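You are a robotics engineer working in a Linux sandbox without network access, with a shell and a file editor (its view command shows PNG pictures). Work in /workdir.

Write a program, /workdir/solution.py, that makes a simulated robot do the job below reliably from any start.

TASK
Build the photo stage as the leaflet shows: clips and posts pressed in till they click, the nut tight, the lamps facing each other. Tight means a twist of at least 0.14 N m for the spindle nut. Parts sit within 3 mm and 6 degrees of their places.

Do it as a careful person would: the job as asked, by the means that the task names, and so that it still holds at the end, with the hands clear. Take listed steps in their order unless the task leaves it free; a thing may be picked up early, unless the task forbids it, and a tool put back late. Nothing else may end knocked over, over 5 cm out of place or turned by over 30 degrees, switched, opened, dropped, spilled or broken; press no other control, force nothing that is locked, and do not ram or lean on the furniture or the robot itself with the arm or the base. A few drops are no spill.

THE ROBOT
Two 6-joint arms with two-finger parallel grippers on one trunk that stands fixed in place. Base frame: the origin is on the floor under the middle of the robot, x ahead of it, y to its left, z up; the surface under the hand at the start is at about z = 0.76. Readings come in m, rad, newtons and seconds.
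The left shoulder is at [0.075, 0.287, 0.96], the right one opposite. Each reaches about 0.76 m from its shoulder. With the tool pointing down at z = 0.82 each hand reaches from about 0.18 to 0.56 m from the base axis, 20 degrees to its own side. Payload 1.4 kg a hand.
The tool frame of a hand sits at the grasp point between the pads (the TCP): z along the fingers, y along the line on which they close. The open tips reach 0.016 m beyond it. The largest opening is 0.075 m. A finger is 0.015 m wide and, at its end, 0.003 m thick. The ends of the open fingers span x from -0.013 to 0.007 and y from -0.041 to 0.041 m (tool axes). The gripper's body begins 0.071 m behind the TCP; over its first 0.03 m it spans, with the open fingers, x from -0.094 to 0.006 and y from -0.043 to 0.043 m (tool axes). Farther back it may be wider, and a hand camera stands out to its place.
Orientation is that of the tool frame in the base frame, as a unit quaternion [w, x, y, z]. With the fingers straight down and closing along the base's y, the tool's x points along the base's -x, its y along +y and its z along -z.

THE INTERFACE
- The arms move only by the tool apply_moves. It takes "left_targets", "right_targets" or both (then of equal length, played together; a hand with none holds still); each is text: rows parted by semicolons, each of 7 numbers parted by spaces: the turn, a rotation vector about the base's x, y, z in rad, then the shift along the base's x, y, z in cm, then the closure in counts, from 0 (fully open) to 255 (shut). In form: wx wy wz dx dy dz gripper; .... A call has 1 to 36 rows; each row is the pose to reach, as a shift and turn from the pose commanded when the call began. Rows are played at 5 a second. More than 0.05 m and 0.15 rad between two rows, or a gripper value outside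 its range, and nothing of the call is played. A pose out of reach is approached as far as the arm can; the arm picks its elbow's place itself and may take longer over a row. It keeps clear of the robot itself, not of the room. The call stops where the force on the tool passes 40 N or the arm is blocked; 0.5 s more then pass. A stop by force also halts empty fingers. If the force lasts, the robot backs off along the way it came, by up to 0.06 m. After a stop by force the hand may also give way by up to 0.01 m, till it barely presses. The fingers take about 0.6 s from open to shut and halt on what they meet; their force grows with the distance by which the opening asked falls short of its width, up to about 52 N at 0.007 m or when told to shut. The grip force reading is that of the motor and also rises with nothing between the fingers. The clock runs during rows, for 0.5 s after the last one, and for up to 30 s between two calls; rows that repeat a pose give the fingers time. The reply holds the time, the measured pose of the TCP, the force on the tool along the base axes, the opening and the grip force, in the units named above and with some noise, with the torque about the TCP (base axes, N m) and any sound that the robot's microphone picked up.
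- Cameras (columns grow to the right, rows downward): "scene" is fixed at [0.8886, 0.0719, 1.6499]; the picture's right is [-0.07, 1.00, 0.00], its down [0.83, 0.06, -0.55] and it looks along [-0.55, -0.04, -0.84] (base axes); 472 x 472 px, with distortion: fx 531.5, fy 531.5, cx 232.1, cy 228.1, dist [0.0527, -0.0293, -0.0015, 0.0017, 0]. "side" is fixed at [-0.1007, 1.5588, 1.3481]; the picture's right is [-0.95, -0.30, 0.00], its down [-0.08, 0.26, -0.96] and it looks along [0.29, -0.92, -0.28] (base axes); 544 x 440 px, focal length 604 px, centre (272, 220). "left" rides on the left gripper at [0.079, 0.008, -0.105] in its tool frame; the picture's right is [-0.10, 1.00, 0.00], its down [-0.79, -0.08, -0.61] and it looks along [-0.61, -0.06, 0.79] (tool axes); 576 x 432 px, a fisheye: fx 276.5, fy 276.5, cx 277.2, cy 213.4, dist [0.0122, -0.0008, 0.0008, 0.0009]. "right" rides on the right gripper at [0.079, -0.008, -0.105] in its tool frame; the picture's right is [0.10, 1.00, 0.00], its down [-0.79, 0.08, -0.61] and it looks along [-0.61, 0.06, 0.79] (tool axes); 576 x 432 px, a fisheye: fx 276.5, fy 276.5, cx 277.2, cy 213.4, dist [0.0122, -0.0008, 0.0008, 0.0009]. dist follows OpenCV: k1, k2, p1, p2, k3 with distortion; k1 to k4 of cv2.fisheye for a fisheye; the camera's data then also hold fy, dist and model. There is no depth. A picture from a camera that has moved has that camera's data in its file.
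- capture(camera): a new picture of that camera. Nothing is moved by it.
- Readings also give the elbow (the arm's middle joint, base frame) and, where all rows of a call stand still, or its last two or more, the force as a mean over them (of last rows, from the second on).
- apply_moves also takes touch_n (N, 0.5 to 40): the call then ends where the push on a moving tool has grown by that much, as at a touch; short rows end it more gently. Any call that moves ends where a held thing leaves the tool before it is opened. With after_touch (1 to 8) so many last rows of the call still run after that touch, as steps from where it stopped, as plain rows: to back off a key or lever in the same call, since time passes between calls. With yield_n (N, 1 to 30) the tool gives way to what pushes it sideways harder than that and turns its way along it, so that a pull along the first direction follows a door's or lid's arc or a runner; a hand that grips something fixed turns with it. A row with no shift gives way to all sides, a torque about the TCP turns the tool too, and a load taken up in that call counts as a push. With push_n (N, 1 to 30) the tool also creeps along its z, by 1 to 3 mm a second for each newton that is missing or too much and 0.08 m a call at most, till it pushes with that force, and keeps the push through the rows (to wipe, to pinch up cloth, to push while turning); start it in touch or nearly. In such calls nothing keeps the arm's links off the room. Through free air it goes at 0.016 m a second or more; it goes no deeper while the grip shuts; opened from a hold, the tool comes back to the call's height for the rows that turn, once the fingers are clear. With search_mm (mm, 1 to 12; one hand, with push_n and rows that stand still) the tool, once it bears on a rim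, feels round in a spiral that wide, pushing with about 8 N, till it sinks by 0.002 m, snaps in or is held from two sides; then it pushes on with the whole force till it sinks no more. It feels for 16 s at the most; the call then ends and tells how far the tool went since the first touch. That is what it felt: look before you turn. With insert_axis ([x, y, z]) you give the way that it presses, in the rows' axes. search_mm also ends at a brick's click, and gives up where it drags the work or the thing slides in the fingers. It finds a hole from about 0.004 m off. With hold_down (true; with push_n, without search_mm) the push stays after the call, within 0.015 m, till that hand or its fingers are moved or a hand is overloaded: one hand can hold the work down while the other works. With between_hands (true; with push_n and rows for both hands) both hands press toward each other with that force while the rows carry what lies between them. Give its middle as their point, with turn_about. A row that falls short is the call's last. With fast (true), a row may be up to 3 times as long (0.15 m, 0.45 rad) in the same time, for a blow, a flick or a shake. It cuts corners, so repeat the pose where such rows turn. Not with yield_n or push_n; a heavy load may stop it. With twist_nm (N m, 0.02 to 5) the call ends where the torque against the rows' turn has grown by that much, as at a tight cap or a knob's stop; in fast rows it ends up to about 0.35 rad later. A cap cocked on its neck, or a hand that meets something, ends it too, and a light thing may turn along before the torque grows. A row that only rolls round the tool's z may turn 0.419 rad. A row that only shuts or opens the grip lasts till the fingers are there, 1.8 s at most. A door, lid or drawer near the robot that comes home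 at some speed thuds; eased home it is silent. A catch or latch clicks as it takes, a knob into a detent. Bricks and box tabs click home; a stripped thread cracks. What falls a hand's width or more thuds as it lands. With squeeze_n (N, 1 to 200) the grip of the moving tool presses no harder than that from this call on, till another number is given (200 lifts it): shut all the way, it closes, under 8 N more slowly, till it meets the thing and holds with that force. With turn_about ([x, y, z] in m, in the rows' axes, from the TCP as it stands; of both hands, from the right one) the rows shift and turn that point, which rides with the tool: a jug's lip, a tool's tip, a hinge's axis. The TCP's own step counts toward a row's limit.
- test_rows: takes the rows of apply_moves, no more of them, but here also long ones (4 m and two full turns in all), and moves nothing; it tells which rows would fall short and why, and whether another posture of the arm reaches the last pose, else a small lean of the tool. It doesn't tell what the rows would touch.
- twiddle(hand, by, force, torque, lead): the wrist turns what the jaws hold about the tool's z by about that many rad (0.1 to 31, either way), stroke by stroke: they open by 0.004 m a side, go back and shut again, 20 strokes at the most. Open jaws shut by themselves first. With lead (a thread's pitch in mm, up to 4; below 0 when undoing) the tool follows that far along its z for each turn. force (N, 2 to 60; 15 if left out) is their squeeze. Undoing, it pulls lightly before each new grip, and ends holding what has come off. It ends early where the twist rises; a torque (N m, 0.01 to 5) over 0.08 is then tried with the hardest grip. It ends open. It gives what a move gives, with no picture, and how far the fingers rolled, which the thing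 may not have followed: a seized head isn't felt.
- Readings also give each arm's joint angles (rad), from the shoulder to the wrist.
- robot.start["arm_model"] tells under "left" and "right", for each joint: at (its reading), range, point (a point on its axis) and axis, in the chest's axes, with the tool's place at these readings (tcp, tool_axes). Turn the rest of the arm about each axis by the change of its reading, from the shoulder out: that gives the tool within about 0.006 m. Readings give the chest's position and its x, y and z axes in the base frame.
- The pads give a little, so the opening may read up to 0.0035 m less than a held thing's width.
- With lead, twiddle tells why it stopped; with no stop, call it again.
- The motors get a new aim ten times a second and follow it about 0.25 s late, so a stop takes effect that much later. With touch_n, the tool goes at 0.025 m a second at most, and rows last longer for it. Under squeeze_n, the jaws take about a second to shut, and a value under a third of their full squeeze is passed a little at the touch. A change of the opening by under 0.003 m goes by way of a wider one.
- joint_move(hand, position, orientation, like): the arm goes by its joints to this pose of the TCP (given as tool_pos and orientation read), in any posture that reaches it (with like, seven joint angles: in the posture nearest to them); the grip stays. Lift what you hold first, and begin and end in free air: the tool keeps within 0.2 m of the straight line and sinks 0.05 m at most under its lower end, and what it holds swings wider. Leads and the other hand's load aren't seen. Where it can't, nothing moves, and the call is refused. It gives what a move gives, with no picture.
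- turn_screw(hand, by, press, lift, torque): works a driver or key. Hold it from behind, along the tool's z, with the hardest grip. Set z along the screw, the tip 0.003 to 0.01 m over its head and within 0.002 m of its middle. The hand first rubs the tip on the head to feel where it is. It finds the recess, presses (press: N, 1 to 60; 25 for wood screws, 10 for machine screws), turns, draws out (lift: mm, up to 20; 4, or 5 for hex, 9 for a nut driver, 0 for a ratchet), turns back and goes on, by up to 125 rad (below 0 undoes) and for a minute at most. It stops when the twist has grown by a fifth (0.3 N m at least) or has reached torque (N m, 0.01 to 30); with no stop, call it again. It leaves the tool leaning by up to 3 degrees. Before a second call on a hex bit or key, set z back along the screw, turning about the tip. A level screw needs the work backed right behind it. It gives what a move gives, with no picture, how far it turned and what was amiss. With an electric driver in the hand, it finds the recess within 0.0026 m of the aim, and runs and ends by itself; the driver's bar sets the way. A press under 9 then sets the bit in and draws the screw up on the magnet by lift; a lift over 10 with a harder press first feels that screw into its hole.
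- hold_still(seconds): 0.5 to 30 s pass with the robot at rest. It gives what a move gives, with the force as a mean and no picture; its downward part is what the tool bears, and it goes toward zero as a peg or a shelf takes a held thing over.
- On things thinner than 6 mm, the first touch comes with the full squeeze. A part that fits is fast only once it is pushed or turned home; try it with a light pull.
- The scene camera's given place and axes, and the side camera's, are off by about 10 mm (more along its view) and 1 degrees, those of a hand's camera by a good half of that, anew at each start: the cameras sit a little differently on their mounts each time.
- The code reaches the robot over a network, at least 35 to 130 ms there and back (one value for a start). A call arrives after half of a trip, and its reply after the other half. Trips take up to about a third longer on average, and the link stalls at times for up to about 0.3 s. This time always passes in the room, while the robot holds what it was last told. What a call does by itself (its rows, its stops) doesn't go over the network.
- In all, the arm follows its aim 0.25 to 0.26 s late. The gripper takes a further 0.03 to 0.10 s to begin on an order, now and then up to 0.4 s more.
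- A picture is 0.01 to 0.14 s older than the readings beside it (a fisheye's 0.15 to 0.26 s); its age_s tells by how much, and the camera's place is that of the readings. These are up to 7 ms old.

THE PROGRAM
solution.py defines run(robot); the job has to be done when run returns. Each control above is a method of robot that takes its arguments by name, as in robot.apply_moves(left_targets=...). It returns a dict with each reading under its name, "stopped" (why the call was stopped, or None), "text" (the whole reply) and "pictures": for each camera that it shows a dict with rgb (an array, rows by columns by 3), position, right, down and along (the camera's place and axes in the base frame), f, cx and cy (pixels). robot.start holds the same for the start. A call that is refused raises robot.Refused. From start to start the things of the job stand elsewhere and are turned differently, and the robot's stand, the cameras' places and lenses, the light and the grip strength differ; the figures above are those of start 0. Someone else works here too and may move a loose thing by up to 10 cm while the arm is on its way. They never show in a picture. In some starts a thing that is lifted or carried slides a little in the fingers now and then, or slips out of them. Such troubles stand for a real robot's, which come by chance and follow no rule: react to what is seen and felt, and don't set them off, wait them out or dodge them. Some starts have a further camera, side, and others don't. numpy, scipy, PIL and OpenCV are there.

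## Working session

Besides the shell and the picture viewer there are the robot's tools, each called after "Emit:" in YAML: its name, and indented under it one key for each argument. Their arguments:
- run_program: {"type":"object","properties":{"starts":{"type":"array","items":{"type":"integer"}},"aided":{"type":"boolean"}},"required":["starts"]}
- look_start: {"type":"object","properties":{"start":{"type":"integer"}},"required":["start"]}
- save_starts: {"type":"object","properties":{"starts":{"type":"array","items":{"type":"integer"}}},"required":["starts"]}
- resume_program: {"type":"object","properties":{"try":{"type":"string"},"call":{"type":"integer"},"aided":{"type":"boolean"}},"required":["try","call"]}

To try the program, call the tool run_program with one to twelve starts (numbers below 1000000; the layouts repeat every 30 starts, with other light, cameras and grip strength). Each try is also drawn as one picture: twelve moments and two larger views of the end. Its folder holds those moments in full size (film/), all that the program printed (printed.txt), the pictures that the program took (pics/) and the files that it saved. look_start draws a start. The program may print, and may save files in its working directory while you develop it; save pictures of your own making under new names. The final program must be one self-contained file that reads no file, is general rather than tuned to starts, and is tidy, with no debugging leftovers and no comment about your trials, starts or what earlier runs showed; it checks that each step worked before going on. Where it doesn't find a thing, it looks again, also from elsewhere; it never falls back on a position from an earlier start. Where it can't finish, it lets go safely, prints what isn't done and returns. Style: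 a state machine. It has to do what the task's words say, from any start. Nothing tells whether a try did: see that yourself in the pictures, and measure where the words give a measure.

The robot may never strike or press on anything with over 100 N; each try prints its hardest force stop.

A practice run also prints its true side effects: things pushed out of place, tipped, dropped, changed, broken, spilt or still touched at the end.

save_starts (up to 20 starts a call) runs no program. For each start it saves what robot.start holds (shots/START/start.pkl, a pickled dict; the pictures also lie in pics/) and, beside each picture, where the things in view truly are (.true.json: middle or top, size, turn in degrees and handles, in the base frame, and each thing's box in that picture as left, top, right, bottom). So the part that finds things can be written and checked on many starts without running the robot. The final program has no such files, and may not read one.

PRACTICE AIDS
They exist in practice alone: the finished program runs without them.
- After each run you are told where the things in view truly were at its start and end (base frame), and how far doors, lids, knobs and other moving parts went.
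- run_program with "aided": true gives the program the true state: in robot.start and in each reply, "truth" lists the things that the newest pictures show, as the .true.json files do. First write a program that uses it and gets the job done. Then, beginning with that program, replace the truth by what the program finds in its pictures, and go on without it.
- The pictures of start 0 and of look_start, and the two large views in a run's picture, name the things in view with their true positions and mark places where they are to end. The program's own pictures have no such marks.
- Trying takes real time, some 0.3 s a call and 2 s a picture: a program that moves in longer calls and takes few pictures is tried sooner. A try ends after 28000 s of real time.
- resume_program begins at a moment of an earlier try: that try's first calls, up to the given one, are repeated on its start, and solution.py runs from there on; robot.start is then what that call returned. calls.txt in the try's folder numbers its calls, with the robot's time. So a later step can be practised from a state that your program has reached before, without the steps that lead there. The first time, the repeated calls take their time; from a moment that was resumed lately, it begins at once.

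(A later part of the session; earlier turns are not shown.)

Emit:
run_program:
  starts: [60,62,63,64,68,81,83,84,85,89]

```text
start 60: the program ran to its end; ended at 1622 s after 852 calls; force stops 0; side effects: none; picture: runs/020_start60/film.png
truly, at the start (base frame, m): stage base middle [0.492, 0.05, 0.795], turned -90.0 degrees; bearing ring middle [0.605, 0.264, 0.769], turned -75.0 degrees; white platter middle [0.302, 0.281, 0.774], turned 22.0 degrees; red plinth middle [0.308, -0.023, 0.782], turned 135.0 degrees; green backdrop middle [0.487, 0.343, 0.826], turned 0.0 degrees; lamp head middle [0.405, -0.118, 0.784], turned -174.0 degrees; orange filter middle [0.467, -0.211, 0.791], turned -90.0 degrees; lamp head middle [0.381, -0.253, 0.784], turned -119.0 degrees; blue filter middle [0.467, -0.147, 0.791], turned -90.0 degrees; spindle nut middle [0.279, 0.1, 0.772], turned -102.0 degrees; yellow card clip middle [0.642, -0.239, 0.777], turned 12.0 degrees; yellow card clip middle [0.616, -0.099, 0.777], turned -46.0 degrees; lamp post middle [0.544, -0.122, 0.811], turned -90.0 degrees; lamp post middle [0.544, -0.158, 0.811], turned -90.0 degrees; grey kit board middle [0.432, 0.05, 0.771], turned -90.0 degrees; magnetic bit handle middle [0.594, -0.435, 0.771], turned 1.0 degrees
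truly, at the end (base frame, m): stage base middle [0.492, 0.05, 0.795], turned -90.0 degrees; white platter middle [0.48, 0.05, 0.806], turned 165.0 degrees; red plinth middle [0.48, 0.051, 0.819], turned -46.0 degrees; green backdrop middle [0.558, 0.05, 0.854], turned -90.0 degrees; lamp head middle [0.447, -0.05, 0.866], turned 91.0 degrees; orange filter middle [0.447, 0.136, 0.877], turned -90.0 degrees; lamp head middle [0.447, 0.15, 0.866], turned -90.0 degrees; blue filter middle [0.446, -0.037, 0.877], turned -89.0 degrees; spindle nut middle [0.48, 0.05, 0.821], turned 28.0 degrees; yellow card clip middle [0.558, 0.106, 0.794], turned -90.0 degrees; yellow card clip middle [0.558, -0.006, 0.794], turned -90.0 degrees; lamp post middle [0.447, 0.15, 0.818], turned -120.0 degrees; lamp post middle [0.447, -0.05, 0.818], turned -62.0 degrees; vernier calliper middle [0.519, 0.502, 0.763], turned -90.0 degrees; calliper slide middle [0.531, 0.549, 0.764], slid to -0.0 (shut 0.0, open 0.1); magnetic bit handle middle [0.594, -0.435, 0.771], turned 1.0 degrees
truly, parts that move: calliper slide slides from 0 (shut) to 100 (open) mm: -0 at the start, -0 to -0 on the way, -0 at the end
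bearing ring 279; platter 357; spindle nut 766; plinth 837; left clip 983; right clip 1043; left post 1124; right post 1177; left lamp 1261; right lamp 1339; orange filter 1424; blue filter 1498; backdrop 1587; undone [] calls 852 t 1622 wall 3495

start 62: the program ran to its end; ended at 1735 s after 941 calls; force stops 0; side effects: none; picture: runs/020_start62/film.png
truly, at the start (base frame, m): stage base middle [0.442, 0.1, 0.795], turned -90.0 degrees; bearing ring middle [0.473, 0.334, 0.771], turned -141.0 degrees; white platter middle [0.298, 0.31, 0.774], turned 171.0 degrees; red plinth middle [0.29, -0.082, 0.782], turned 170.0 degrees; green backdrop middle [0.437, 0.393, 0.826], turned 0.0 degrees; lamp head middle [0.314, 0.168, 0.784], turned 138.0 degrees; orange filter middle [0.417, -0.161, 0.791], turned -90.0 degrees; lamp head middle [0.257, -0.192, 0.784], turned 128.0 degrees; blue filter middle [0.417, -0.097, 0.791], turned -90.0 degrees; spindle nut middle [0.325, -0.005, 0.772], turned 110.0 degrees; yellow card clip middle [0.584, -0.133, 0.777], turned -76.0 degrees; yellow card clip middle [0.494, -0.186, 0.788], turned -90.0 degrees; lamp post middle [0.494, -0.072, 0.811], turned -90.0 degrees; lamp post middle [0.494, -0.108, 0.811], turned -90.0 degrees; grey kit board middle [0.382, 0.1, 0.771], turned -90.0 degrees; cross screwdriver middle [0.554, -0.285, 0.771], turned 3.0 degrees
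truly, at the end (base frame, m): stage base middle [0.442, 0.1, 0.795], turned -90.0 degrees; bearing ring middle [0.43, 0.1, 0.793], turned 2.0 degrees; white platter middle [0.43, 0.1, 0.806], turned 70.0 degrees; red plinth middle [0.429, 0.1, 0.819], turned -159.0 degrees; green backdrop middle [0.508, 0.1, 0.854], turned -90.0 degrees; lamp head middle [0.397, 0.0, 0.866], turned 92.0 degrees; orange filter middle [0.396, 0.187, 0.877], turned -90.0 degrees; lamp head middle [0.397, 0.2, 0.866], turned -90.0 degrees; blue filter middle [0.396, 0.013, 0.877], turned -89.0 degrees; spindle nut middle [0.43, 0.1, 0.821], turned -137.0 degrees; yellow card clip middle [0.508, 0.044, 0.794], turned -91.0 degrees; yellow card clip middle [0.508, 0.156, 0.794], turned 90.0 degrees; lamp post middle [0.397, 0.2, 0.818], turned -66.0 degrees; lamp post middle [0.397, 0.0, 0.818], turned 119.0 degrees; vernier calliper middle [0.469, 0.552, 0.763], turned -90.0 degrees; screw test block middle [0.53, -0.5, 0.77], turned -84.0 degrees
truly, parts that move: calliper slide slides from 0 (shut) to 100 (open) mm: -0 at the start, -0 to -0 on the way, -0 at the end
bearing ring: the left hand did not get the ring
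bearing ring: the ring is not where it was
bearing ring 291; platter 359; spindle nut 795; plinth 856; left clip 971; right clip 1039; left post 1120; right post 1204; left lamp 1325; right lamp 1422; orange filter 1504; blue filter 1591; backdrop 1709; undone [] calls 941 t 1735 wall 3648

start 63: the program ran to its end; ended at 1633 s after 900 calls; force stops 0; side effects: none; picture: runs/020_start63/film.png
truly, at the start (base frame, m): stage base middle [0.492, 0.0, 0.795], turned -90.0 degrees; bearing ring middle [0.622, 0.173, 0.765], turned -3.0 degrees; white platter middle [0.387, 0.205, 0.774], turned -90.0 degrees; red plinth middle [0.256, -0.008, 0.78], turned 157.0 degrees; green backdrop middle [0.487, 0.293, 0.826], turned 0.0 degrees; lamp head middle [0.293, -0.185, 0.784], turned 70.0 degrees; orange filter middle [0.467, -0.261, 0.791], turned -90.0 degrees; lamp head middle [0.473, -0.393, 0.778], turned 58.0 degrees; blue filter middle [0.467, -0.197, 0.791], turned -90.0 degrees; spindle nut middle [0.249, -0.09, 0.766], turned 64.0 degrees; yellow card clip middle [0.605, -0.052, 0.777], turned -73.0 degrees; yellow card clip middle [0.601, -0.163, 0.777], turned 85.0 degrees; lamp post middle [0.544, -0.172, 0.811], turned -90.0 degrees; lamp post middle [0.544, -0.208, 0.811], turned -90.0 degrees; grey kit board middle [0.432, 0.0, 0.771], turned -90.0 degrees; vernier calliper middle [0.518, 0.452, 0.763], turned -90.0 degrees
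truly, at the end (base frame, m): stage base middle [0.491, 0.001, 0.795], turned -90.0 degrees; bearing ring middle [0.479, 0.001, 0.793], turned -78.0 degrees; white platter middle [0.479, 0.001, 0.806], turned 177.0 degrees; red plinth middle [0.478, 0.001, 0.819], turned -55.0 degrees; green backdrop middle [0.557, 0.0, 0.854], turned -90.0 degrees; lamp head middle [0.447, 0.101, 0.866], turned -91.0 degrees; orange filter middle [0.447, 0.087, 0.877], turned -91.0 degrees; lamp head middle [0.446, -0.1, 0.866], turned 89.0 degrees; blue filter middle [0.446, -0.086, 0.877], turned -91.0 degrees; spindle nut middle [0.479, 0.001, 0.821], turned -163.0 degrees; yellow card clip middle [0.557, 0.057, 0.794], turned -90.0 degrees; yellow card clip middle [0.557, -0.055, 0.794], turned 90.0 degrees; lamp post middle [0.446, -0.099, 0.818], turned 178.0 degrees; lamp post middle [0.446, 0.101, 0.818], turned -92.0 degrees; calliper slide middle [0.53, 0.499, 0.764], slid to -0.0 (shut 0.0, open 0.1); vernier calliper middle [0.518, 0.452, 0.763], turned -90.0 degrees
truly, parts that move: calliper slide slides from 0 (shut) to 100 (open) mm: -0 at the start, -0 to -0 on the way, -0 at the end
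bearing ring 248; platter 329; spindle nut 785; plinth 862; left clip 934; right clip 1005; left post 1078; right post 1133; left lamp 1242; right lamp 1310; orange filter 1401; blue filter 1470; backdrop 1596; undone [] calls 900 t 1633 wall 3438

start 64: the program ran to its end; ended at 1823 s after 971 calls; force stops 0; side effects: none; picture: runs/020_start64/film.png
truly, at the start (base frame, m): stage base middle [0.506, -0.01, 0.795], turned -70.0 degrees; bearing ring middle [0.619, 0.21, 0.765], turned -13.0 degrees; white platter middle [0.387, 0.205, 0.774], turned -90.0 degrees; red plinth middle [0.261, 0.078, 0.781], turned 40.0 degrees; green backdrop middle [0.487, 0.293, 0.826], turned 0.0 degrees; lamp head middle [0.453, -0.332, 0.782], turned 80.0 degrees; orange filter middle [0.467, -0.261, 0.791], turned -90.0 degrees; lamp head middle [0.345, -0.191, 0.784], turned -4.0 degrees; blue filter middle [0.467, -0.197, 0.791], turned -90.0 degrees; spindle nut middle [0.355, 0.047, 0.772], turned 83.0 degrees; yellow card clip middle [0.586, -0.214, 0.783], turned -2.0 degrees; yellow card clip middle [0.63, -0.206, 0.777], turned 61.0 degrees; lamp post middle [0.544, -0.172, 0.811], turned -90.0 degrees; lamp post middle [0.544, -0.208, 0.811], turned -90.0 degrees; grey kit board middle [0.432, 0.0, 0.771], turned -90.0 degrees; flat screwdriver middle [0.609, -0.435, 0.771], turned -2.0 degrees
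truly, at the end (base frame, m): stage base middle [0.506, -0.01, 0.795], turned -71.0 degrees; bearing ring middle [0.494, -0.013, 0.793], turned -108.0 degrees; white platter middle [0.494, -0.013, 0.806], turned -85.0 degrees; red plinth middle [0.494, -0.013, 0.819], turned -104.0 degrees; green backdrop middle [0.568, 0.012, 0.854], turned -71.0 degrees; lamp head middle [0.43, 0.069, 0.866], turned -71.0 degrees; orange filter middle [0.433, 0.056, 0.877], turned -70.0 degrees; lamp head middle [0.496, -0.119, 0.866], turned 110.0 degrees; blue filter middle [0.491, -0.107, 0.877], turned -70.0 degrees; spindle nut middle [0.494, -0.014, 0.821], turned 172.0 degrees; yellow card clip middle [0.549, 0.065, 0.794], turned 109.0 degrees; yellow card clip middle [0.586, -0.041, 0.794], turned 109.0 degrees; lamp post middle [0.496, -0.119, 0.818], turned -163.0 degrees; lamp post middle [0.43, 0.07, 0.818], turned -148.0 degrees; vernier calliper middle [0.519, 0.452, 0.763], turned -90.0 degrees; calliper slide middle [0.531, 0.499, 0.764], slid to -0.0 (shut 0.0, open 0.1)
truly, parts that move: calliper slide slides from 0 (shut) to 100 (open) mm: -0 at the start, -0 to -0 on the way, -0 at the end
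bearing ring: the ring has left the left hand
bearing ring 296; platter 366; spindle nut 863; plinth 947; left clip 1088; right clip 1171; left post 1269; right post 1325; left lamp 1407; right lamp 1542; orange filter 1623; blue filter 1694; backdrop 1786; undone [] calls 971 t 1823 wall 3769

start 68: the program ran to its end; ended at 2645 s after 1372 calls; force stops 0; side effects: none; picture: runs/020_start68/film.png
truly, at the start (base frame, m): stage base middle [0.492, 0.2, 0.795], turned -90.0 degrees; bearing ring middle [0.571, 0.37, 0.771], turned -35.0 degrees; white platter middle [0.309, 0.398, 0.774], turned 153.0 degrees; red plinth middle [0.367, 0.011, 0.782], turned -64.0 degrees; green backdrop middle [0.487, 0.493, 0.826], turned 0.0 degrees; lamp head middle [0.28, 0.045, 0.784], turned -169.0 degrees; orange filter middle [0.467, -0.061, 0.791], turned -90.0 degrees; lamp head middle [0.253, 0.224, 0.781], turned 160.0 degrees; blue filter middle [0.467, 0.003, 0.791], turned -90.0 degrees; spindle nut middle [0.275, -0.025, 0.772], turned -83.0 degrees; yellow card clip middle [0.606, -0.052, 0.771], turned 89.0 degrees; yellow card clip middle [0.638, -0.001, 0.777], turned 26.0 degrees; lamp post middle [0.544, 0.028, 0.811], turned -90.0 degrees; lamp post middle [0.544, -0.008, 0.811], turned -90.0 degrees; grey kit board middle [0.432, 0.2, 0.771], turned -90.0 degrees; cross screwdriver middle [0.604, -0.185, 0.771], turned 3.0 degrees
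truly, at the end (base frame, m): stage base middle [0.492, 0.2, 0.795], turned -90.0 degrees; bearing ring middle [0.48, 0.2, 0.793], turned -64.0 degrees; white platter middle [0.48, 0.201, 0.806], turned 110.0 degrees; red plinth middle [0.48, 0.201, 0.819], turned -1.0 degrees; green backdrop middle [0.528, 0.208, 0.829], turned -126.0 degrees; lamp head middle [0.446, 0.1, 0.866], turned 89.0 degrees; orange filter middle [0.446, 0.288, 0.877], turned -93.0 degrees; lamp head middle [0.447, 0.3, 0.866], turned -93.0 degrees; blue filter middle [0.446, 0.113, 0.877], turned -91.0 degrees; spindle nut middle [0.48, 0.2, 0.821], turned 35.0 degrees; yellow card clip middle [0.558, 0.144, 0.794], turned -91.0 degrees; yellow card clip middle [0.558, 0.256, 0.794], turned 90.0 degrees; lamp post middle [0.447, 0.3, 0.818], turned 16.0 degrees; lamp post middle [0.447, 0.1, 0.818], turned -15.0 degrees; screw test block middle [0.58, -0.4, 0.77], turned -84.0 degrees; vernier calliper middle [0.519, 0.652, 0.763], turned -90.0 degrees
truly, parts that move: calliper slide slides from 0 (shut) to 100 (open) mm: -0 at the start, -0 to -0 on the way, -0 at the end
bearing ring 252; platter 326; spindle nut 739; plinth 796; left clip 927; right clip 1453; left post 1521; right post 1583; left lamp 1646; right lamp 1729; orange filter 1798; blue filter 1868; backdrop: the left hand did not get the backdrop
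backdrop: the backdrop has swung round in the fingers
backdrop: the backdrop is not to be found
backdrop: the backdrop is not to be found
backdrop: the backdrop is not to be found
backdrop: the backdrop is not to be found
backdrop: the backdrop is not to be found
backdrop: the backdrop is not to be found
backdrop: the backdrop is not to be found
SKIPPED backdrop
undone ['backdrop'] calls 1372 t 2646 wall 5237

start 81: the program ran to its end; ended at 1767 s after 938 calls; force stops 0; side effects: none; picture: runs/020_start81/film.png
truly, at the start (base frame, m): stage base middle [0.492, 0.15, 0.795], turned -90.0 degrees; bearing ring middle [0.564, 0.392, 0.771], turned 179.0 degrees; white platter middle [0.387, 0.355, 0.774], turned -90.0 degrees; red plinth middle [0.342, 0.159, 0.782], turned 22.0 degrees; green backdrop middle [0.487, 0.443, 0.826], turned 0.0 degrees; lamp head middle [0.384, -0.068, 0.784], turned -18.0 degrees; orange filter middle [0.467, -0.111, 0.791], turned -90.0 degrees; lamp head middle [0.303, -0.114, 0.784], turned 46.0 degrees; blue filter middle [0.467, -0.047, 0.791], turned -90.0 degrees; spindle nut middle [0.312, 0.236, 0.772], turned 141.0 degrees; yellow card clip middle [0.609, -0.132, 0.777], turned 29.0 degrees; yellow card clip middle [0.602, -0.027, 0.777], turned 23.0 degrees; lamp post middle [0.544, -0.022, 0.811], turned -90.0 degrees; lamp post middle [0.544, -0.058, 0.811], turned -90.0 degrees; grey kit board middle [0.432, 0.15, 0.771], turned -90.0 degrees; screw test block middle [0.58, -0.45, 0.77], turned -84.0 degrees
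truly, at the end (base frame, m): stage base middle [0.493, 0.15, 0.795], turned -90.0 degrees; white platter middle [0.481, 0.151, 0.806], turned 168.0 degrees; red plinth middle [0.481, 0.151, 0.819], turned -148.0 degrees; green backdrop middle [0.559, 0.151, 0.854], turned -90.0 degrees; lamp head middle [0.448, 0.251, 0.866], turned -91.0 degrees; orange filter middle [0.447, 0.238, 0.877], turned -91.0 degrees; lamp head middle [0.447, 0.05, 0.866], turned 89.0 degrees; blue filter middle [0.447, 0.063, 0.877], turned -91.0 degrees; spindle nut middle [0.481, 0.15, 0.821], turned -174.0 degrees; yellow card clip middle [0.559, 0.206, 0.794], turned -90.0 degrees; yellow card clip middle [0.559, 0.094, 0.794], turned -90.0 degrees; lamp post middle [0.448, 0.25, 0.818], turned -136.0 degrees; lamp post middle [0.447, 0.05, 0.818], turned -122.0 degrees; screw test block middle [0.58, -0.45, 0.77], turned -84.0 degrees; magnetic bit handle middle [0.594, -0.335, 0.771], turned 1.0 degrees; vernier calliper middle [0.518, 0.602, 0.763], turned -90.0 degrees
truly, parts that move: calliper slide slides from 0 (shut) to 100 (open) mm: -0 at the start, -0 to -0 on the way, -0 at the end
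bearing ring: the left hand did not get the ring
bearing ring: the ring is not where it was
bearing ring 296; platter 363; spindle nut 758; plinth 817; left clip: the right hand did not get the clip
left clip 979; right clip 1106; left post 1184; right post 1234; left lamp 1305; right lamp 1368; orange filter 1459; left lamp 1490; blue filter 1562; backdrop 1742; undone [] calls 938 t 1767 wall 3770

start 83: the program ran to its end; ended at 1704 s after 928 calls; force stops 0; side effects: none; picture: runs/020_start83/film.png
truly, at the start (base frame, m): stage base middle [0.442, 0.1, 0.795], turned -90.0 degrees; bearing ring middle [0.557, 0.338, 0.769], turned 9.0 degrees; white platter middle [0.242, 0.328, 0.774], turned 169.0 degrees; red plinth middle [0.398, -0.293, 0.776], turned -17.0 degrees; green backdrop middle [0.437, 0.393, 0.826], turned 0.0 degrees; lamp head middle [0.255, -0.188, 0.784], turned -10.0 degrees; orange filter middle [0.417, -0.161, 0.791], turned -90.0 degrees; lamp head middle [0.203, 0.0, 0.781], turned 87.0 degrees; blue filter middle [0.417, -0.097, 0.791], turned -90.0 degrees; spindle nut middle [0.254, 0.175, 0.772], turned -84.0 degrees; yellow card clip middle [0.566, 0.009, 0.777], turned -58.0 degrees; yellow card clip middle [0.558, -0.079, 0.777], turned -143.0 degrees; lamp post middle [0.494, -0.072, 0.811], turned -90.0 degrees; lamp post middle [0.494, -0.108, 0.811], turned -90.0 degrees; grey kit board middle [0.382, 0.1, 0.771], turned -90.0 degrees; cross bit middle [0.59, 0.076, 0.766], turned -92.0 degrees
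truly, at the end (base frame, m): stage base middle [0.442, 0.1, 0.795], turned -90.0 degrees; bearing ring middle [0.43, 0.1, 0.793], turned -83.0 degrees; white platter middle [0.43, 0.1, 0.806], turned -116.0 degrees; red plinth middle [0.429, 0.099, 0.819], turned 37.0 degrees; green backdrop middle [0.508, 0.099, 0.854], turned -90.0 degrees; lamp head middle [0.397, 0.0, 0.866], turned 89.0 degrees; orange filter middle [0.397, 0.187, 0.877], turned -90.0 degrees; lamp head middle [0.397, 0.2, 0.866], turned -90.0 degrees; blue filter middle [0.397, 0.013, 0.877], turned -91.0 degrees; spindle nut middle [0.43, 0.1, 0.821], turned -39.0 degrees; yellow card clip middle [0.508, 0.156, 0.794], turned -90.0 degrees; yellow card clip middle [0.508, 0.044, 0.794], turned -90.0 degrees; lamp post middle [0.397, 0.2, 0.818], turned 17.0 degrees; lamp post middle [0.397, 0.0, 0.818], turned -120.0 degrees; vernier calliper middle [0.469, 0.552, 0.763], turned -90.0 degrees; calliper slide middle [0.481, 0.599, 0.764], slid to -0.0 (shut 0.0, open 0.1)
truly, parts that move: calliper slide slides from 0 (shut) to 100 (open) mm: -0 at the start, -0 to -0 on the way, -0 at the end
bearing ring 309; platter 388; spindle nut 783; plinth 851; left clip 937; right clip 1014; left post 1091; right post 1230; left lamp 1326; right lamp 1431; orange filter 1523; blue filter 1591; backdrop 1684; undone [] calls 928 t 1704 wall 3597

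start 84: the program ran to its end; ended at 2512 s after 1359 calls; force stops 0; side effects: none; picture: runs/020_start84/film.png
truly, at the start (base frame, m): stage base middle [0.56, 0.006, 0.795], turned -135.0 degrees; bearing ring middle [0.744, 0.109, 0.771], turned -159.0 degrees; white platter middle [0.596, 0.288, 0.774], turned -133.0 degrees; red plinth middle [0.475, 0.146, 0.782], turned 50.0 degrees; green backdrop middle [0.764, 0.216, 0.826], turned -45.0 degrees; lamp head middle [0.378, 0.157, 0.782], turned -145.0 degrees; orange filter middle [0.358, -0.161, 0.791], turned -135.0 degrees; lamp head middle [0.243, -0.131, 0.784], turned -146.0 degrees; blue filter middle [0.403, -0.116, 0.791], turned -135.0 degrees; spindle nut middle [0.31, 0.096, 0.766], turned 75.0 degrees; yellow card clip middle [0.486, -0.235, 0.777], turned -179.0 degrees; yellow card clip middle [0.465, -0.304, 0.777], turned 80.0 degrees; lamp post middle [0.475, -0.153, 0.811], turned -135.0 degrees; lamp post middle [0.45, -0.178, 0.811], turned -135.0 degrees; right cross screw middle [0.206, -0.471, 0.777], turned -129.0 degrees; left slotted screw middle [0.191, -0.49, 0.777], turned -129.0 degrees
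truly, at the end (base frame, m): stage base middle [0.56, 0.007, 0.795], turned -135.0 degrees; bearing ring middle [0.551, 0.015, 0.793], turned 82.0 degrees; white platter middle [0.551, 0.016, 0.806], turned 116.0 degrees; red plinth middle [0.55, 0.016, 0.819], turned 4.0 degrees; green backdrop middle [0.607, -0.039, 0.854], turned -135.0 degrees; lamp head middle [0.598, 0.11, 0.866], turned -137.0 degrees; orange filter middle [0.588, 0.101, 0.877], turned -136.0 degrees; lamp head middle [0.457, -0.032, 0.866], turned 45.0 degrees; blue filter middle [0.465, -0.022, 0.877], turned -135.0 degrees; spindle nut middle [0.551, 0.015, 0.821], turned 120.0 degrees; yellow card clip middle [0.646, 0.0, 0.794], turned -134.0 degrees; yellow card clip middle [0.567, -0.079, 0.794], turned 45.0 degrees; lamp post middle [0.598, 0.109, 0.818], turned -151.0 degrees; lamp post middle [0.457, -0.032, 0.818], turned 86.0 degrees; left cross screw middle [0.221, -0.453, 0.777], turned -129.0 degrees; right cross screw middle [0.206, -0.471, 0.777], turned -129.0 degrees
truly, parts that move: calliper slide slides from 0 (shut) to 100 (open) mm: -0 at the start, -0 to -0 on the way, -0 at the end
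bearing ring 661; platter 735; spindle nut 1356; plinth 1448; left clip 1514; right clip: the clip has left the right hand
right clip 1603; left post 1693; right post 1756; left lamp: out of reach of the left hand
left lamp: the left lamp has swung round in the fingers
left lamp 1923; right lamp: the lamp has left the right hand
right lamp 2114; orange filter 2199; blue filter 2274; backdrop: the right hand did not get the backdrop
backdrop 2481; undone [] calls 1359 t 2512 wall 4971

start 85: the program ran to its end; ended at 1702 s after 883 calls; force stops 0; side effects: none; picture: runs/020_start85/film.png
truly, at the start (base frame, m): stage base middle [0.442, 0.2, 0.795], turned -90.0 degrees; bearing ring middle [0.565, 0.425, 0.768], turned 36.0 degrees; white platter middle [0.252, 0.44, 0.774], turned 100.0 degrees; red plinth middle [0.389, -0.144, 0.78], turned -31.0 degrees; green backdrop middle [0.437, 0.493, 0.826], turned 0.0 degrees; lamp head middle [0.216, -0.001, 0.783], turned -29.0 degrees; orange filter middle [0.417, -0.061, 0.791], turned -90.0 degrees; lamp head middle [0.248, -0.125, 0.783], turned 77.0 degrees; blue filter middle [0.417, 0.003, 0.791], turned -90.0 degrees; spindle nut middle [0.211, 0.206, 0.769], turned 3.0 degrees; yellow card clip middle [0.494, -0.046, 0.788], turned -90.0 degrees; yellow card clip middle [0.59, 0.095, 0.777], turned -20.0 degrees; lamp post middle [0.494, 0.028, 0.811], turned -90.0 degrees; lamp post middle [0.494, -0.008, 0.811], turned -90.0 degrees; grey kit board middle [0.382, 0.2, 0.771], turned -90.0 degrees; screw test block middle [0.53, -0.4, 0.77], turned -84.0 degrees
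truly, at the end (base frame, m): stage base middle [0.442, 0.2, 0.795], turned -90.0 degrees; bearing ring middle [0.43, 0.2, 0.793], turned -21.0 degrees; white platter middle [0.43, 0.2, 0.806], turned 100.0 degrees; red plinth middle [0.429, 0.2, 0.819], turned -3.0 degrees; green backdrop middle [0.508, 0.197, 0.854], turned -90.0 degrees; lamp head middle [0.397, 0.3, 0.866], turned -93.0 degrees; orange filter middle [0.396, 0.287, 0.877], turned -93.0 degrees; lamp head middle [0.397, 0.1, 0.866], turned 89.0 degrees; blue filter middle [0.397, 0.113, 0.877], turned -91.0 degrees; spindle nut middle [0.43, 0.2, 0.821], turned 92.0 degrees; yellow card clip middle [0.508, 0.256, 0.794], turned -90.0 degrees; yellow card clip middle [0.508, 0.144, 0.794], turned -91.0 degrees; lamp post middle [0.397, 0.3, 0.818], turned -30.0 degrees; lamp post middle [0.397, 0.1, 0.818], turned -76.0 degrees; screw test block middle [0.53, -0.4, 0.77], turned -84.0 degrees; vernier calliper middle [0.469, 0.652, 0.763], turned -90.0 degrees
truly, parts that move: calliper slide slides from 0 (shut) to 100 (open) mm: -0 at the start, -0 to -0 on the way, -0 at the end
bearing ring 259; platter 311; spindle nut 711; plinth 784; left clip 848; right clip 910; left post 988; right post 1040; left lamp 1131; right lamp: the lamp is not where it was
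right lamp: the lamp is not the way round that it seemed
right lamp 1322; orange filter 1404; blue filter 1489; backdrop 1556; backdrop 1690; undone [] calls 883 t 1702 wall 3630

start 89: the program ran to its end; ended at 1636 s after 898 calls; force stops 0; side effects: none; picture: runs/020_start89/film.png
truly, at the start (base frame, m): stage base middle [0.492, 0.15, 0.795], turned -90.0 degrees; bearing ring middle [0.574, 0.35, 0.771], turned -14.0 degrees; white platter middle [0.304, 0.298, 0.774], turned 117.0 degrees; red plinth middle [0.28, -0.047, 0.782], turned 52.0 degrees; green backdrop middle [0.487, 0.443, 0.826], turned 0.0 degrees; lamp head middle [0.281, -0.215, 0.778], turned 38.0 degrees; orange filter middle [0.467, -0.111, 0.791], turned -90.0 degrees; lamp head middle [0.334, -0.132, 0.784], turned 62.0 degrees; blue filter middle [0.467, -0.047, 0.791], turned -90.0 degrees; spindle nut middle [0.287, 0.081, 0.772], turned 103.0 degrees; yellow card clip middle [0.58, -0.1, 0.783], turned -78.0 degrees; yellow card clip middle [0.611, -0.02, 0.777], turned 75.0 degrees; lamp post middle [0.544, -0.022, 0.811], turned -90.0 degrees; lamp post middle [0.544, -0.058, 0.811], turned -90.0 degrees; grey kit board middle [0.432, 0.15, 0.771], turned -90.0 degrees; cross screwdriver middle [0.604, -0.235, 0.771], turned 3.0 degrees
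truly, at the end (base frame, m): stage base middle [0.492, 0.15, 0.795], turned -90.0 degrees; bearing ring middle [0.48, 0.15, 0.793], turned -44.0 degrees; white platter middle [0.48, 0.149, 0.806], turned -166.0 degrees; red plinth middle [0.479, 0.15, 0.819], turned -171.0 degrees; green backdrop middle [0.558, 0.149, 0.854], turned -90.0 degrees; lamp head middle [0.447, 0.05, 0.866], turned 89.0 degrees; orange filter middle [0.448, 0.236, 0.877], turned -91.0 degrees; lamp head middle [0.447, 0.25, 0.866], turned -91.0 degrees; blue filter middle [0.447, 0.062, 0.877], turned -91.0 degrees; spindle nut middle [0.48, 0.15, 0.821], turned -163.0 degrees; yellow card clip middle [0.558, 0.094, 0.794], turned -91.0 degrees; yellow card clip middle [0.558, 0.206, 0.794], turned 90.0 degrees; lamp post middle [0.447, 0.25, 0.818], turned -121.0 degrees; lamp post middle [0.447, 0.05, 0.818], turned -105.0 degrees; screw test block middle [0.58, -0.45, 0.77], turned -84.0 degrees; vernier calliper middle [0.519, 0.602, 0.763], turned -90.0 degrees
truly, parts that move: calliper slide slides from 0 (shut) to 100 (open) mm: -0 at the start, -0 to -0 on the way, -0 at the end
bearing ring 229; platter 296; spindle nut 700; plinth 763; left clip 874; right clip 931; left post 1004; right post 1066; left lamp 1141; right lamp 1254; orange filter 1338; blue filter 1421; backdrop 1531; backdrop 1623; undone [] calls 898 t 1636 wall 3611
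```

```bash
cd /workdir; ls; wc -l src/*.py; grep -n "backdrop\|TROUBLE" runs/020_start68/trace.txt | head -80
```

```text
aa.py
build.sh
calls.py
cr.py
cr2.py
crop.py
d1.py
dev.py
ed.py
fake.py
g1.pkl
g1.py
g10.py
g11.py
g2.py
g3.py
g4.py
g5.py
g6.pkl
g6.py
g7.py
g8.pkl
g8.py
g9.py
h1.py
h2.py
h3.py
js.py
k1.py
lg.py
lm.py
log.pkl
lq.py
m2.py
mkres.py
mont.py
n1.py
ov.py
p1.py
p2.py
pd.py
pics
plot.py
pp.py
py
q1.py
q2.py
q3.py
q4.py
qq.py
r1.py
r2.py
r3.py
r4.py
runs
sh.py
shots
sl.py
solution.py
src
src_bak1
src_bak2
src_bak3
src_bak4
src_bak5
src_bak6
src_bak7
src_old
st.py
start0
sub.py
sv.py
t1.py
t2.py
t3.py
tb.py
tm.py
tt.py
tv.sh
u1.py
u2.py
u3.py
u4.py
u5.py
u6.py
u7.py
v
w1.py
w2.py
w3.py
w4.py
w5.py
w6.py
x1.py
x2.py
x3.py
x4.py
x5.py
x6.py
x7.py
x8.py
   171 src/arm.py
   247 src/body.py
    80 src/cam.py
    47 src/e1.py
    49 src/e2.py
   103 src/e3.py
    31 src/e4.py
    81 src/e5.py
    71 src/e6.py
    59 src/find.py
   315 src/fit.py
   378 src/fitter.py
   157 src/ground.py
   245 src/job.py
   198 src/kin.py
   164 src/parts.py
   325 src/plan.py
   136 src/rec.py
   142 src/room.py
   231 src/search.py
    33 src/seats.py
   170 src/skills.py
     3 src/state.py
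   105 src/survey.py
   172 src/world.py
  3713 total
118:79 163   found backdrop 1.24 [0.4716 0.5029 0.826 ] z [-0.0002 -0.0349  0.9994] x [0.9998 0.0185 0.0008]
1612:977 1868 == planning backdrop wall 3809 cpu 123 mem 245
1613:977 1868 [977] plan ([0.5474 0.2122 0.794 ],backdrop,None) -> Plan(Opt(left 1.12 w3 z[ 0.829   0.0348 -0.5582] at [0.4716 0.505  0.7661]), seat, Opt(left 0.62 w3 z[ 0.0152 -0.8292 -0.5588] at [0.5474 0.2122 0.794 ])) 
1614:977 1868 == taking backdrop wall 3809 cpu 123 mem 245
1615:977 1868   [977] peep_pose (left,backdrop,[0.5363 0.5025 0.9163]) -> [0.5363 0.5025 0.9163] 
1618:980 1875     match backdrop  q 1.00 n 270 s 1.02 [-0.6  0.3 -0.1] [ 1.   3.2 -1. ]
1619:980 1875     match backdrop loose q 0.99 n 270 s 1.01 [-0.8  0.4 -0.1] [ 2.8  2.9 -1. ]
1621:983 1880 [977] grip (backdrop,Opt(left 1.12 w3 z[ 0.829   0.0348 -0.5582] at [0.4716 0.505  0.7661])) RAISED Trouble('the left hand did not get the backdrop')
1622:983 1880 TROUBLE the left hand did not get the backdrop
1623:983 1880 == retreating backdrop wall 3827 cpu 123 mem 245
1624:985 1883 == planning backdrop wall 3834 cpu 123 mem 245
1625:985 1883 [985] plan ([0.5474 0.212  0.7941],backdrop,None) -> Plan(Opt(left 1.19 w3 z[ 0.7638  0.0299 -0.6448] at [0.4721 0.5078 0.7654]), seat, Opt(left 0.73 w3 z[ 0.014  -0.7662 -0.6425] at [0.5474 0.212  0.7941])) 
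1626:985 1883 == taking backdrop wall 3834 cpu 123 mem 245
1627:985 1883   [985] peep_pose (left,backdrop,[0.5373 0.5062 0.9158]) -> [0.5373 0.5062 0.9158] 
1630:989 1886     match backdrop  q 0.60 n 126 s 0.69 [-1.9 -0.9  1.7] [-1.2  2.3 -0.5]
1631:989 1886     match backdrop loose q 0.60 n 122 s 0.69 [-1.6 -1.6  1.7] [-3.7  2.6 -0.5]
1632:989 1886 [985] grip (backdrop,Opt(left 1.19 w3 z[ 0.7638  0.0299 -0.6448] at [0.4721 0.5078 0.7654])) -> False 
1633:989 1886 == planning backdrop wall 3843 cpu 123 mem 245
1634:989 1886 [989] plan ([0.5475 0.212  0.7941],backdrop,None) -> Plan(Opt(left 1.28 w3 z[ 0.833   0.0351 -0.5522] at [0.4714 0.5101 0.7652]), seat, Opt(left 0.62 w3 z[ 0.0151 -0.8291 -0.5589] at [0.5475 0.212  0.7941])) 
1635:989 1886 == taking backdrop wall 3843 cpu 123 mem 245
1636:989 1886   [989] peep_pose (left,backdrop,[0.5351 0.5138 0.9159]) -> [0.5351 0.5138 0.9159] 
1639:993 1890     match backdrop  q 0.99 n 315 s 1.04 [-0.1  4.6 -1. ] [5.2 1.2 3.7]
1640:993 1890     match backdrop loose q 0.99 n 313 s 1.04 [-0.1  4.6 -1. ] [4.3 1.1 3.8]
1641:993 1890 [989] grip (backdrop,Opt(left 1.28 w3 z[ 0.833   0.0351 -0.5522] at [0.4714 0.5101 0.7652])) -> False 
1642:993 1890 == planning backdrop wall 3852 cpu 124 mem 245
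1643:993 1890 [993] plan ([0.5472 0.2122 0.794 ],backdrop,None) -> Plan(Opt(left 1.10 w3 z[ 0.7188  0.0174 -0.695 ] at [0.4763 0.5113 0.7678]), seat, Opt(left 0.75 w3 z[ 0.0145 -0.7662 -0.6424] at [0.5472 0.2122 0.794 ])) 
1644:993 1890 == taking backdrop wall 3852 cpu 124 mem 245
1645:993 1890   [993] peep_pose (left,backdrop,[0.5485 0.514  0.9136]) -> [0.5485 0.514  0.9136] 
1648:996 1893     match backdrop  q 0.96 n 205 s 1.23 [-0.3 -0.4 -1.2] [-0.9  1.3 -0.5]
1649:996 1893     match backdrop loose q 0.95 n 193 s 1.23 [-0.3 -1.9 -0.9] [-3.2  0.9 -1.2]
1651:1004 1906   [1002] close_on (backdrop,left,Grasp) -> True width 2.1 of 3.0
1652:1004 1906 [993] grip (backdrop,Opt(left 1.10 w3 z[ 0.7188  0.0174 -0.695 ] at [0.4763 0.5113 0.7678])) -> True 
1653:1005 1908 == planning backdrop wall 3883 cpu 124 mem 245
1654:1005 1908 [1005] plan ([0.5472 0.2122 0.794 ],backdrop,Grasp) -> Plan(Opt(left 0.00 w3 z[ 0.7187 -0.013  -0.6952] at [0.477  0.5032 0.8097]), seat, Opt(left 0.83 w3 z[ 0.0144 -0.7622 -0.6471] at [0.5472 0.2122 0.794 ])) 
1655:1005 1908 == seating backdrop wall 3884 cpu 124 mem 245
1658:1009 1916       match backdrop  q 0.44 n 65 s 0.76 [-2.8 -0.   0. ] [ 0.  -4.9 -2.7]
1659:1009 1916       match backdrop loose q 0.25 n 34 s 0.37 [ 0.2 -0.   0. ] [ 0.   0.3 -1.1]
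1660:1009 1916       match backdrop loose q 0.26 n 56 s 0.34 [-3.  -1.3 -1. ] [ 3.2 -5.7 -4.6]
1661:1009 1916       match backdrop loose q 0.22 n 59 s 0.40 [-0.7 -1.3 -1.5] [ 3.6 -1.4  0.4]
1662:1009 1916       match backdrop loose q 0.25 n 53 s 0.21 [9.2 0.1 0.6] [-1.5 18.3  8.8]
1663:1009 1916       match backdrop loose q 0.00 n 0 s 0.00 [-10.5   0.8  -2.4] [  2.9 -25.2 -14.4]
1664:1009 1916       match backdrop loose q 0.00 n 0 s 0.00 [ 2.5  0.8 -0.5] [1.9 2.1 7.2]
1665:1009 1916       match backdrop loose q 0.77 n 195 s 0.95 [ 1.4 -2.1 -0.2] [ 1.   5.2 -3.5]
1666:1009 1916       match backdrop  q 0.73 n 149 s 0.87 [ 0.4 -2.  -0. ] [ 0.7  3.8 -5.8]
1667:1009 1916       match backdrop loose q 0.00 n 0 s 0.00 [ 0.4 -0.3 -0.1] [ 1.7 -0.2  1.1]
1672:1009 1916   [1007] sight (backdrop,(left)) RAISED Trouble('the backdrop has swung round in the fingers')
1673:1009 1916 [1005] insert (backdrop) RAISED Trouble('the backdrop has swung round in the fingers')
1674:1009 1916 TROUBLE the backdrop has swung round in the fingers
1675:1009 1916 == retreating backdrop wall 3899 cpu 124 mem 245
1676:1009 1916 == planning backdrop wall 3899 cpu 124 mem 245
1677:1009 1916 [1009] plan ([0.5472 0.2122 0.794 ],backdrop,Grasp) -> Plan(Opt(left 0.00 w3 z[ 0.0317 -0.7641 -0.6443] at [0.5486 0.2683 0.9245]), aside, None) 
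1678:1009 1916 == setting_aside backdrop wall 3899 cpu 124 mem 245
1682:1015 1925 [1009] set_aside (backdrop) -> None 
1683:1015 1925 == planning backdrop wall 3914 cpu 125 mem 245
1684:1015 1925 == seeking backdrop wall 3914 cpu 125 mem 245
1725:1047 1985   [1026] find_all ((),((backdrop,[0.5472 0.2122 0.794 ])),1,0.06) -> None 
1753:1067 2031   [1047] find_all ((),((backdrop,[0.5472 0.2122 0.794 ])),0.8,0.06) -> None 
1754:1067 2031 [1015] seek (backdrop,[0.5472 0.2122 0.794 ],0) RAISED Trouble('the backdrop is not to be found')
1755:1067 2031 TROUBLE the backdrop is not to be found
1756:1067 2031 == retreating backdrop wall 4098 cpu 134 mem 245
1757:1067 2031 == planning backdrop wall 4098 cpu 134 mem 245
1758:1067 2031 == seeking backdrop wall 4098 cpu 134 mem 245
1798:1097 2090   [1077] find_all ((),((backdrop,[0.5471 0.2118 0.7941])),1,0.06) -> None 
1826:1117 2132   [1097] find_all ((),((backdrop,[0.5471 0.2118 0.7941])),0.8,0.06) -> None 
1827:1117 2132 [1067] seek (backdrop,[0.5471 0.2118 0.7941],0.25) RAISED Trouble('the backdrop is not to be found')
1828:1117 2132 TROUBLE the backdrop is not to be found
1829:1117 2132 == retreating backdrop wall 4327 cpu 142 mem 245
1830:1117 2132 == planning backdrop wall 4327 cpu 142 mem 245
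1831:1117 2132 == seeking backdrop wall 4327 cpu 142 mem 245
1871:1147 2188   [1127] find_all ((),((backdrop,[0.5469 0.2117 0.7941])),1,0.06) -> None 
1899:1167 2235   [1147] find_all ((),((backdrop,[0.5469 0.2117 0.7941])),0.8,0.06) -> None 
1900:1167 2235 [1117] seek (backdrop,[0.5469 0.2117 0.7941],0) RAISED Trouble('the backdrop is not to be found')
1901:1167 2235 TROUBLE the backdrop is not to be found
1902:1167 2235 == retreating backdrop wall 4556 cpu 150 mem 245
1903:1167 2235 == planning backdrop wall 4556 cpu 150 mem 245
1904:1167 2235 == seeking backdrop wall 4556 cpu 150 mem 245
1944:1197 2292   [1177] find_all ((),((backdrop,[0.5468 0.2118 0.7941])),1,0.06) -> None 
1972:1217 2334   [1197] find_all ((),((backdrop,[0.5468 0.2118 0.7941])),0.8,0.06) -> None 
1973:1217 2334 [1167] seek (backdrop,[0.5468 0.2118 0.7941],0) RAISED Trouble('the backdrop is not to be found')
1974:1217 2334 TROUBLE the backdrop is not to be found
```

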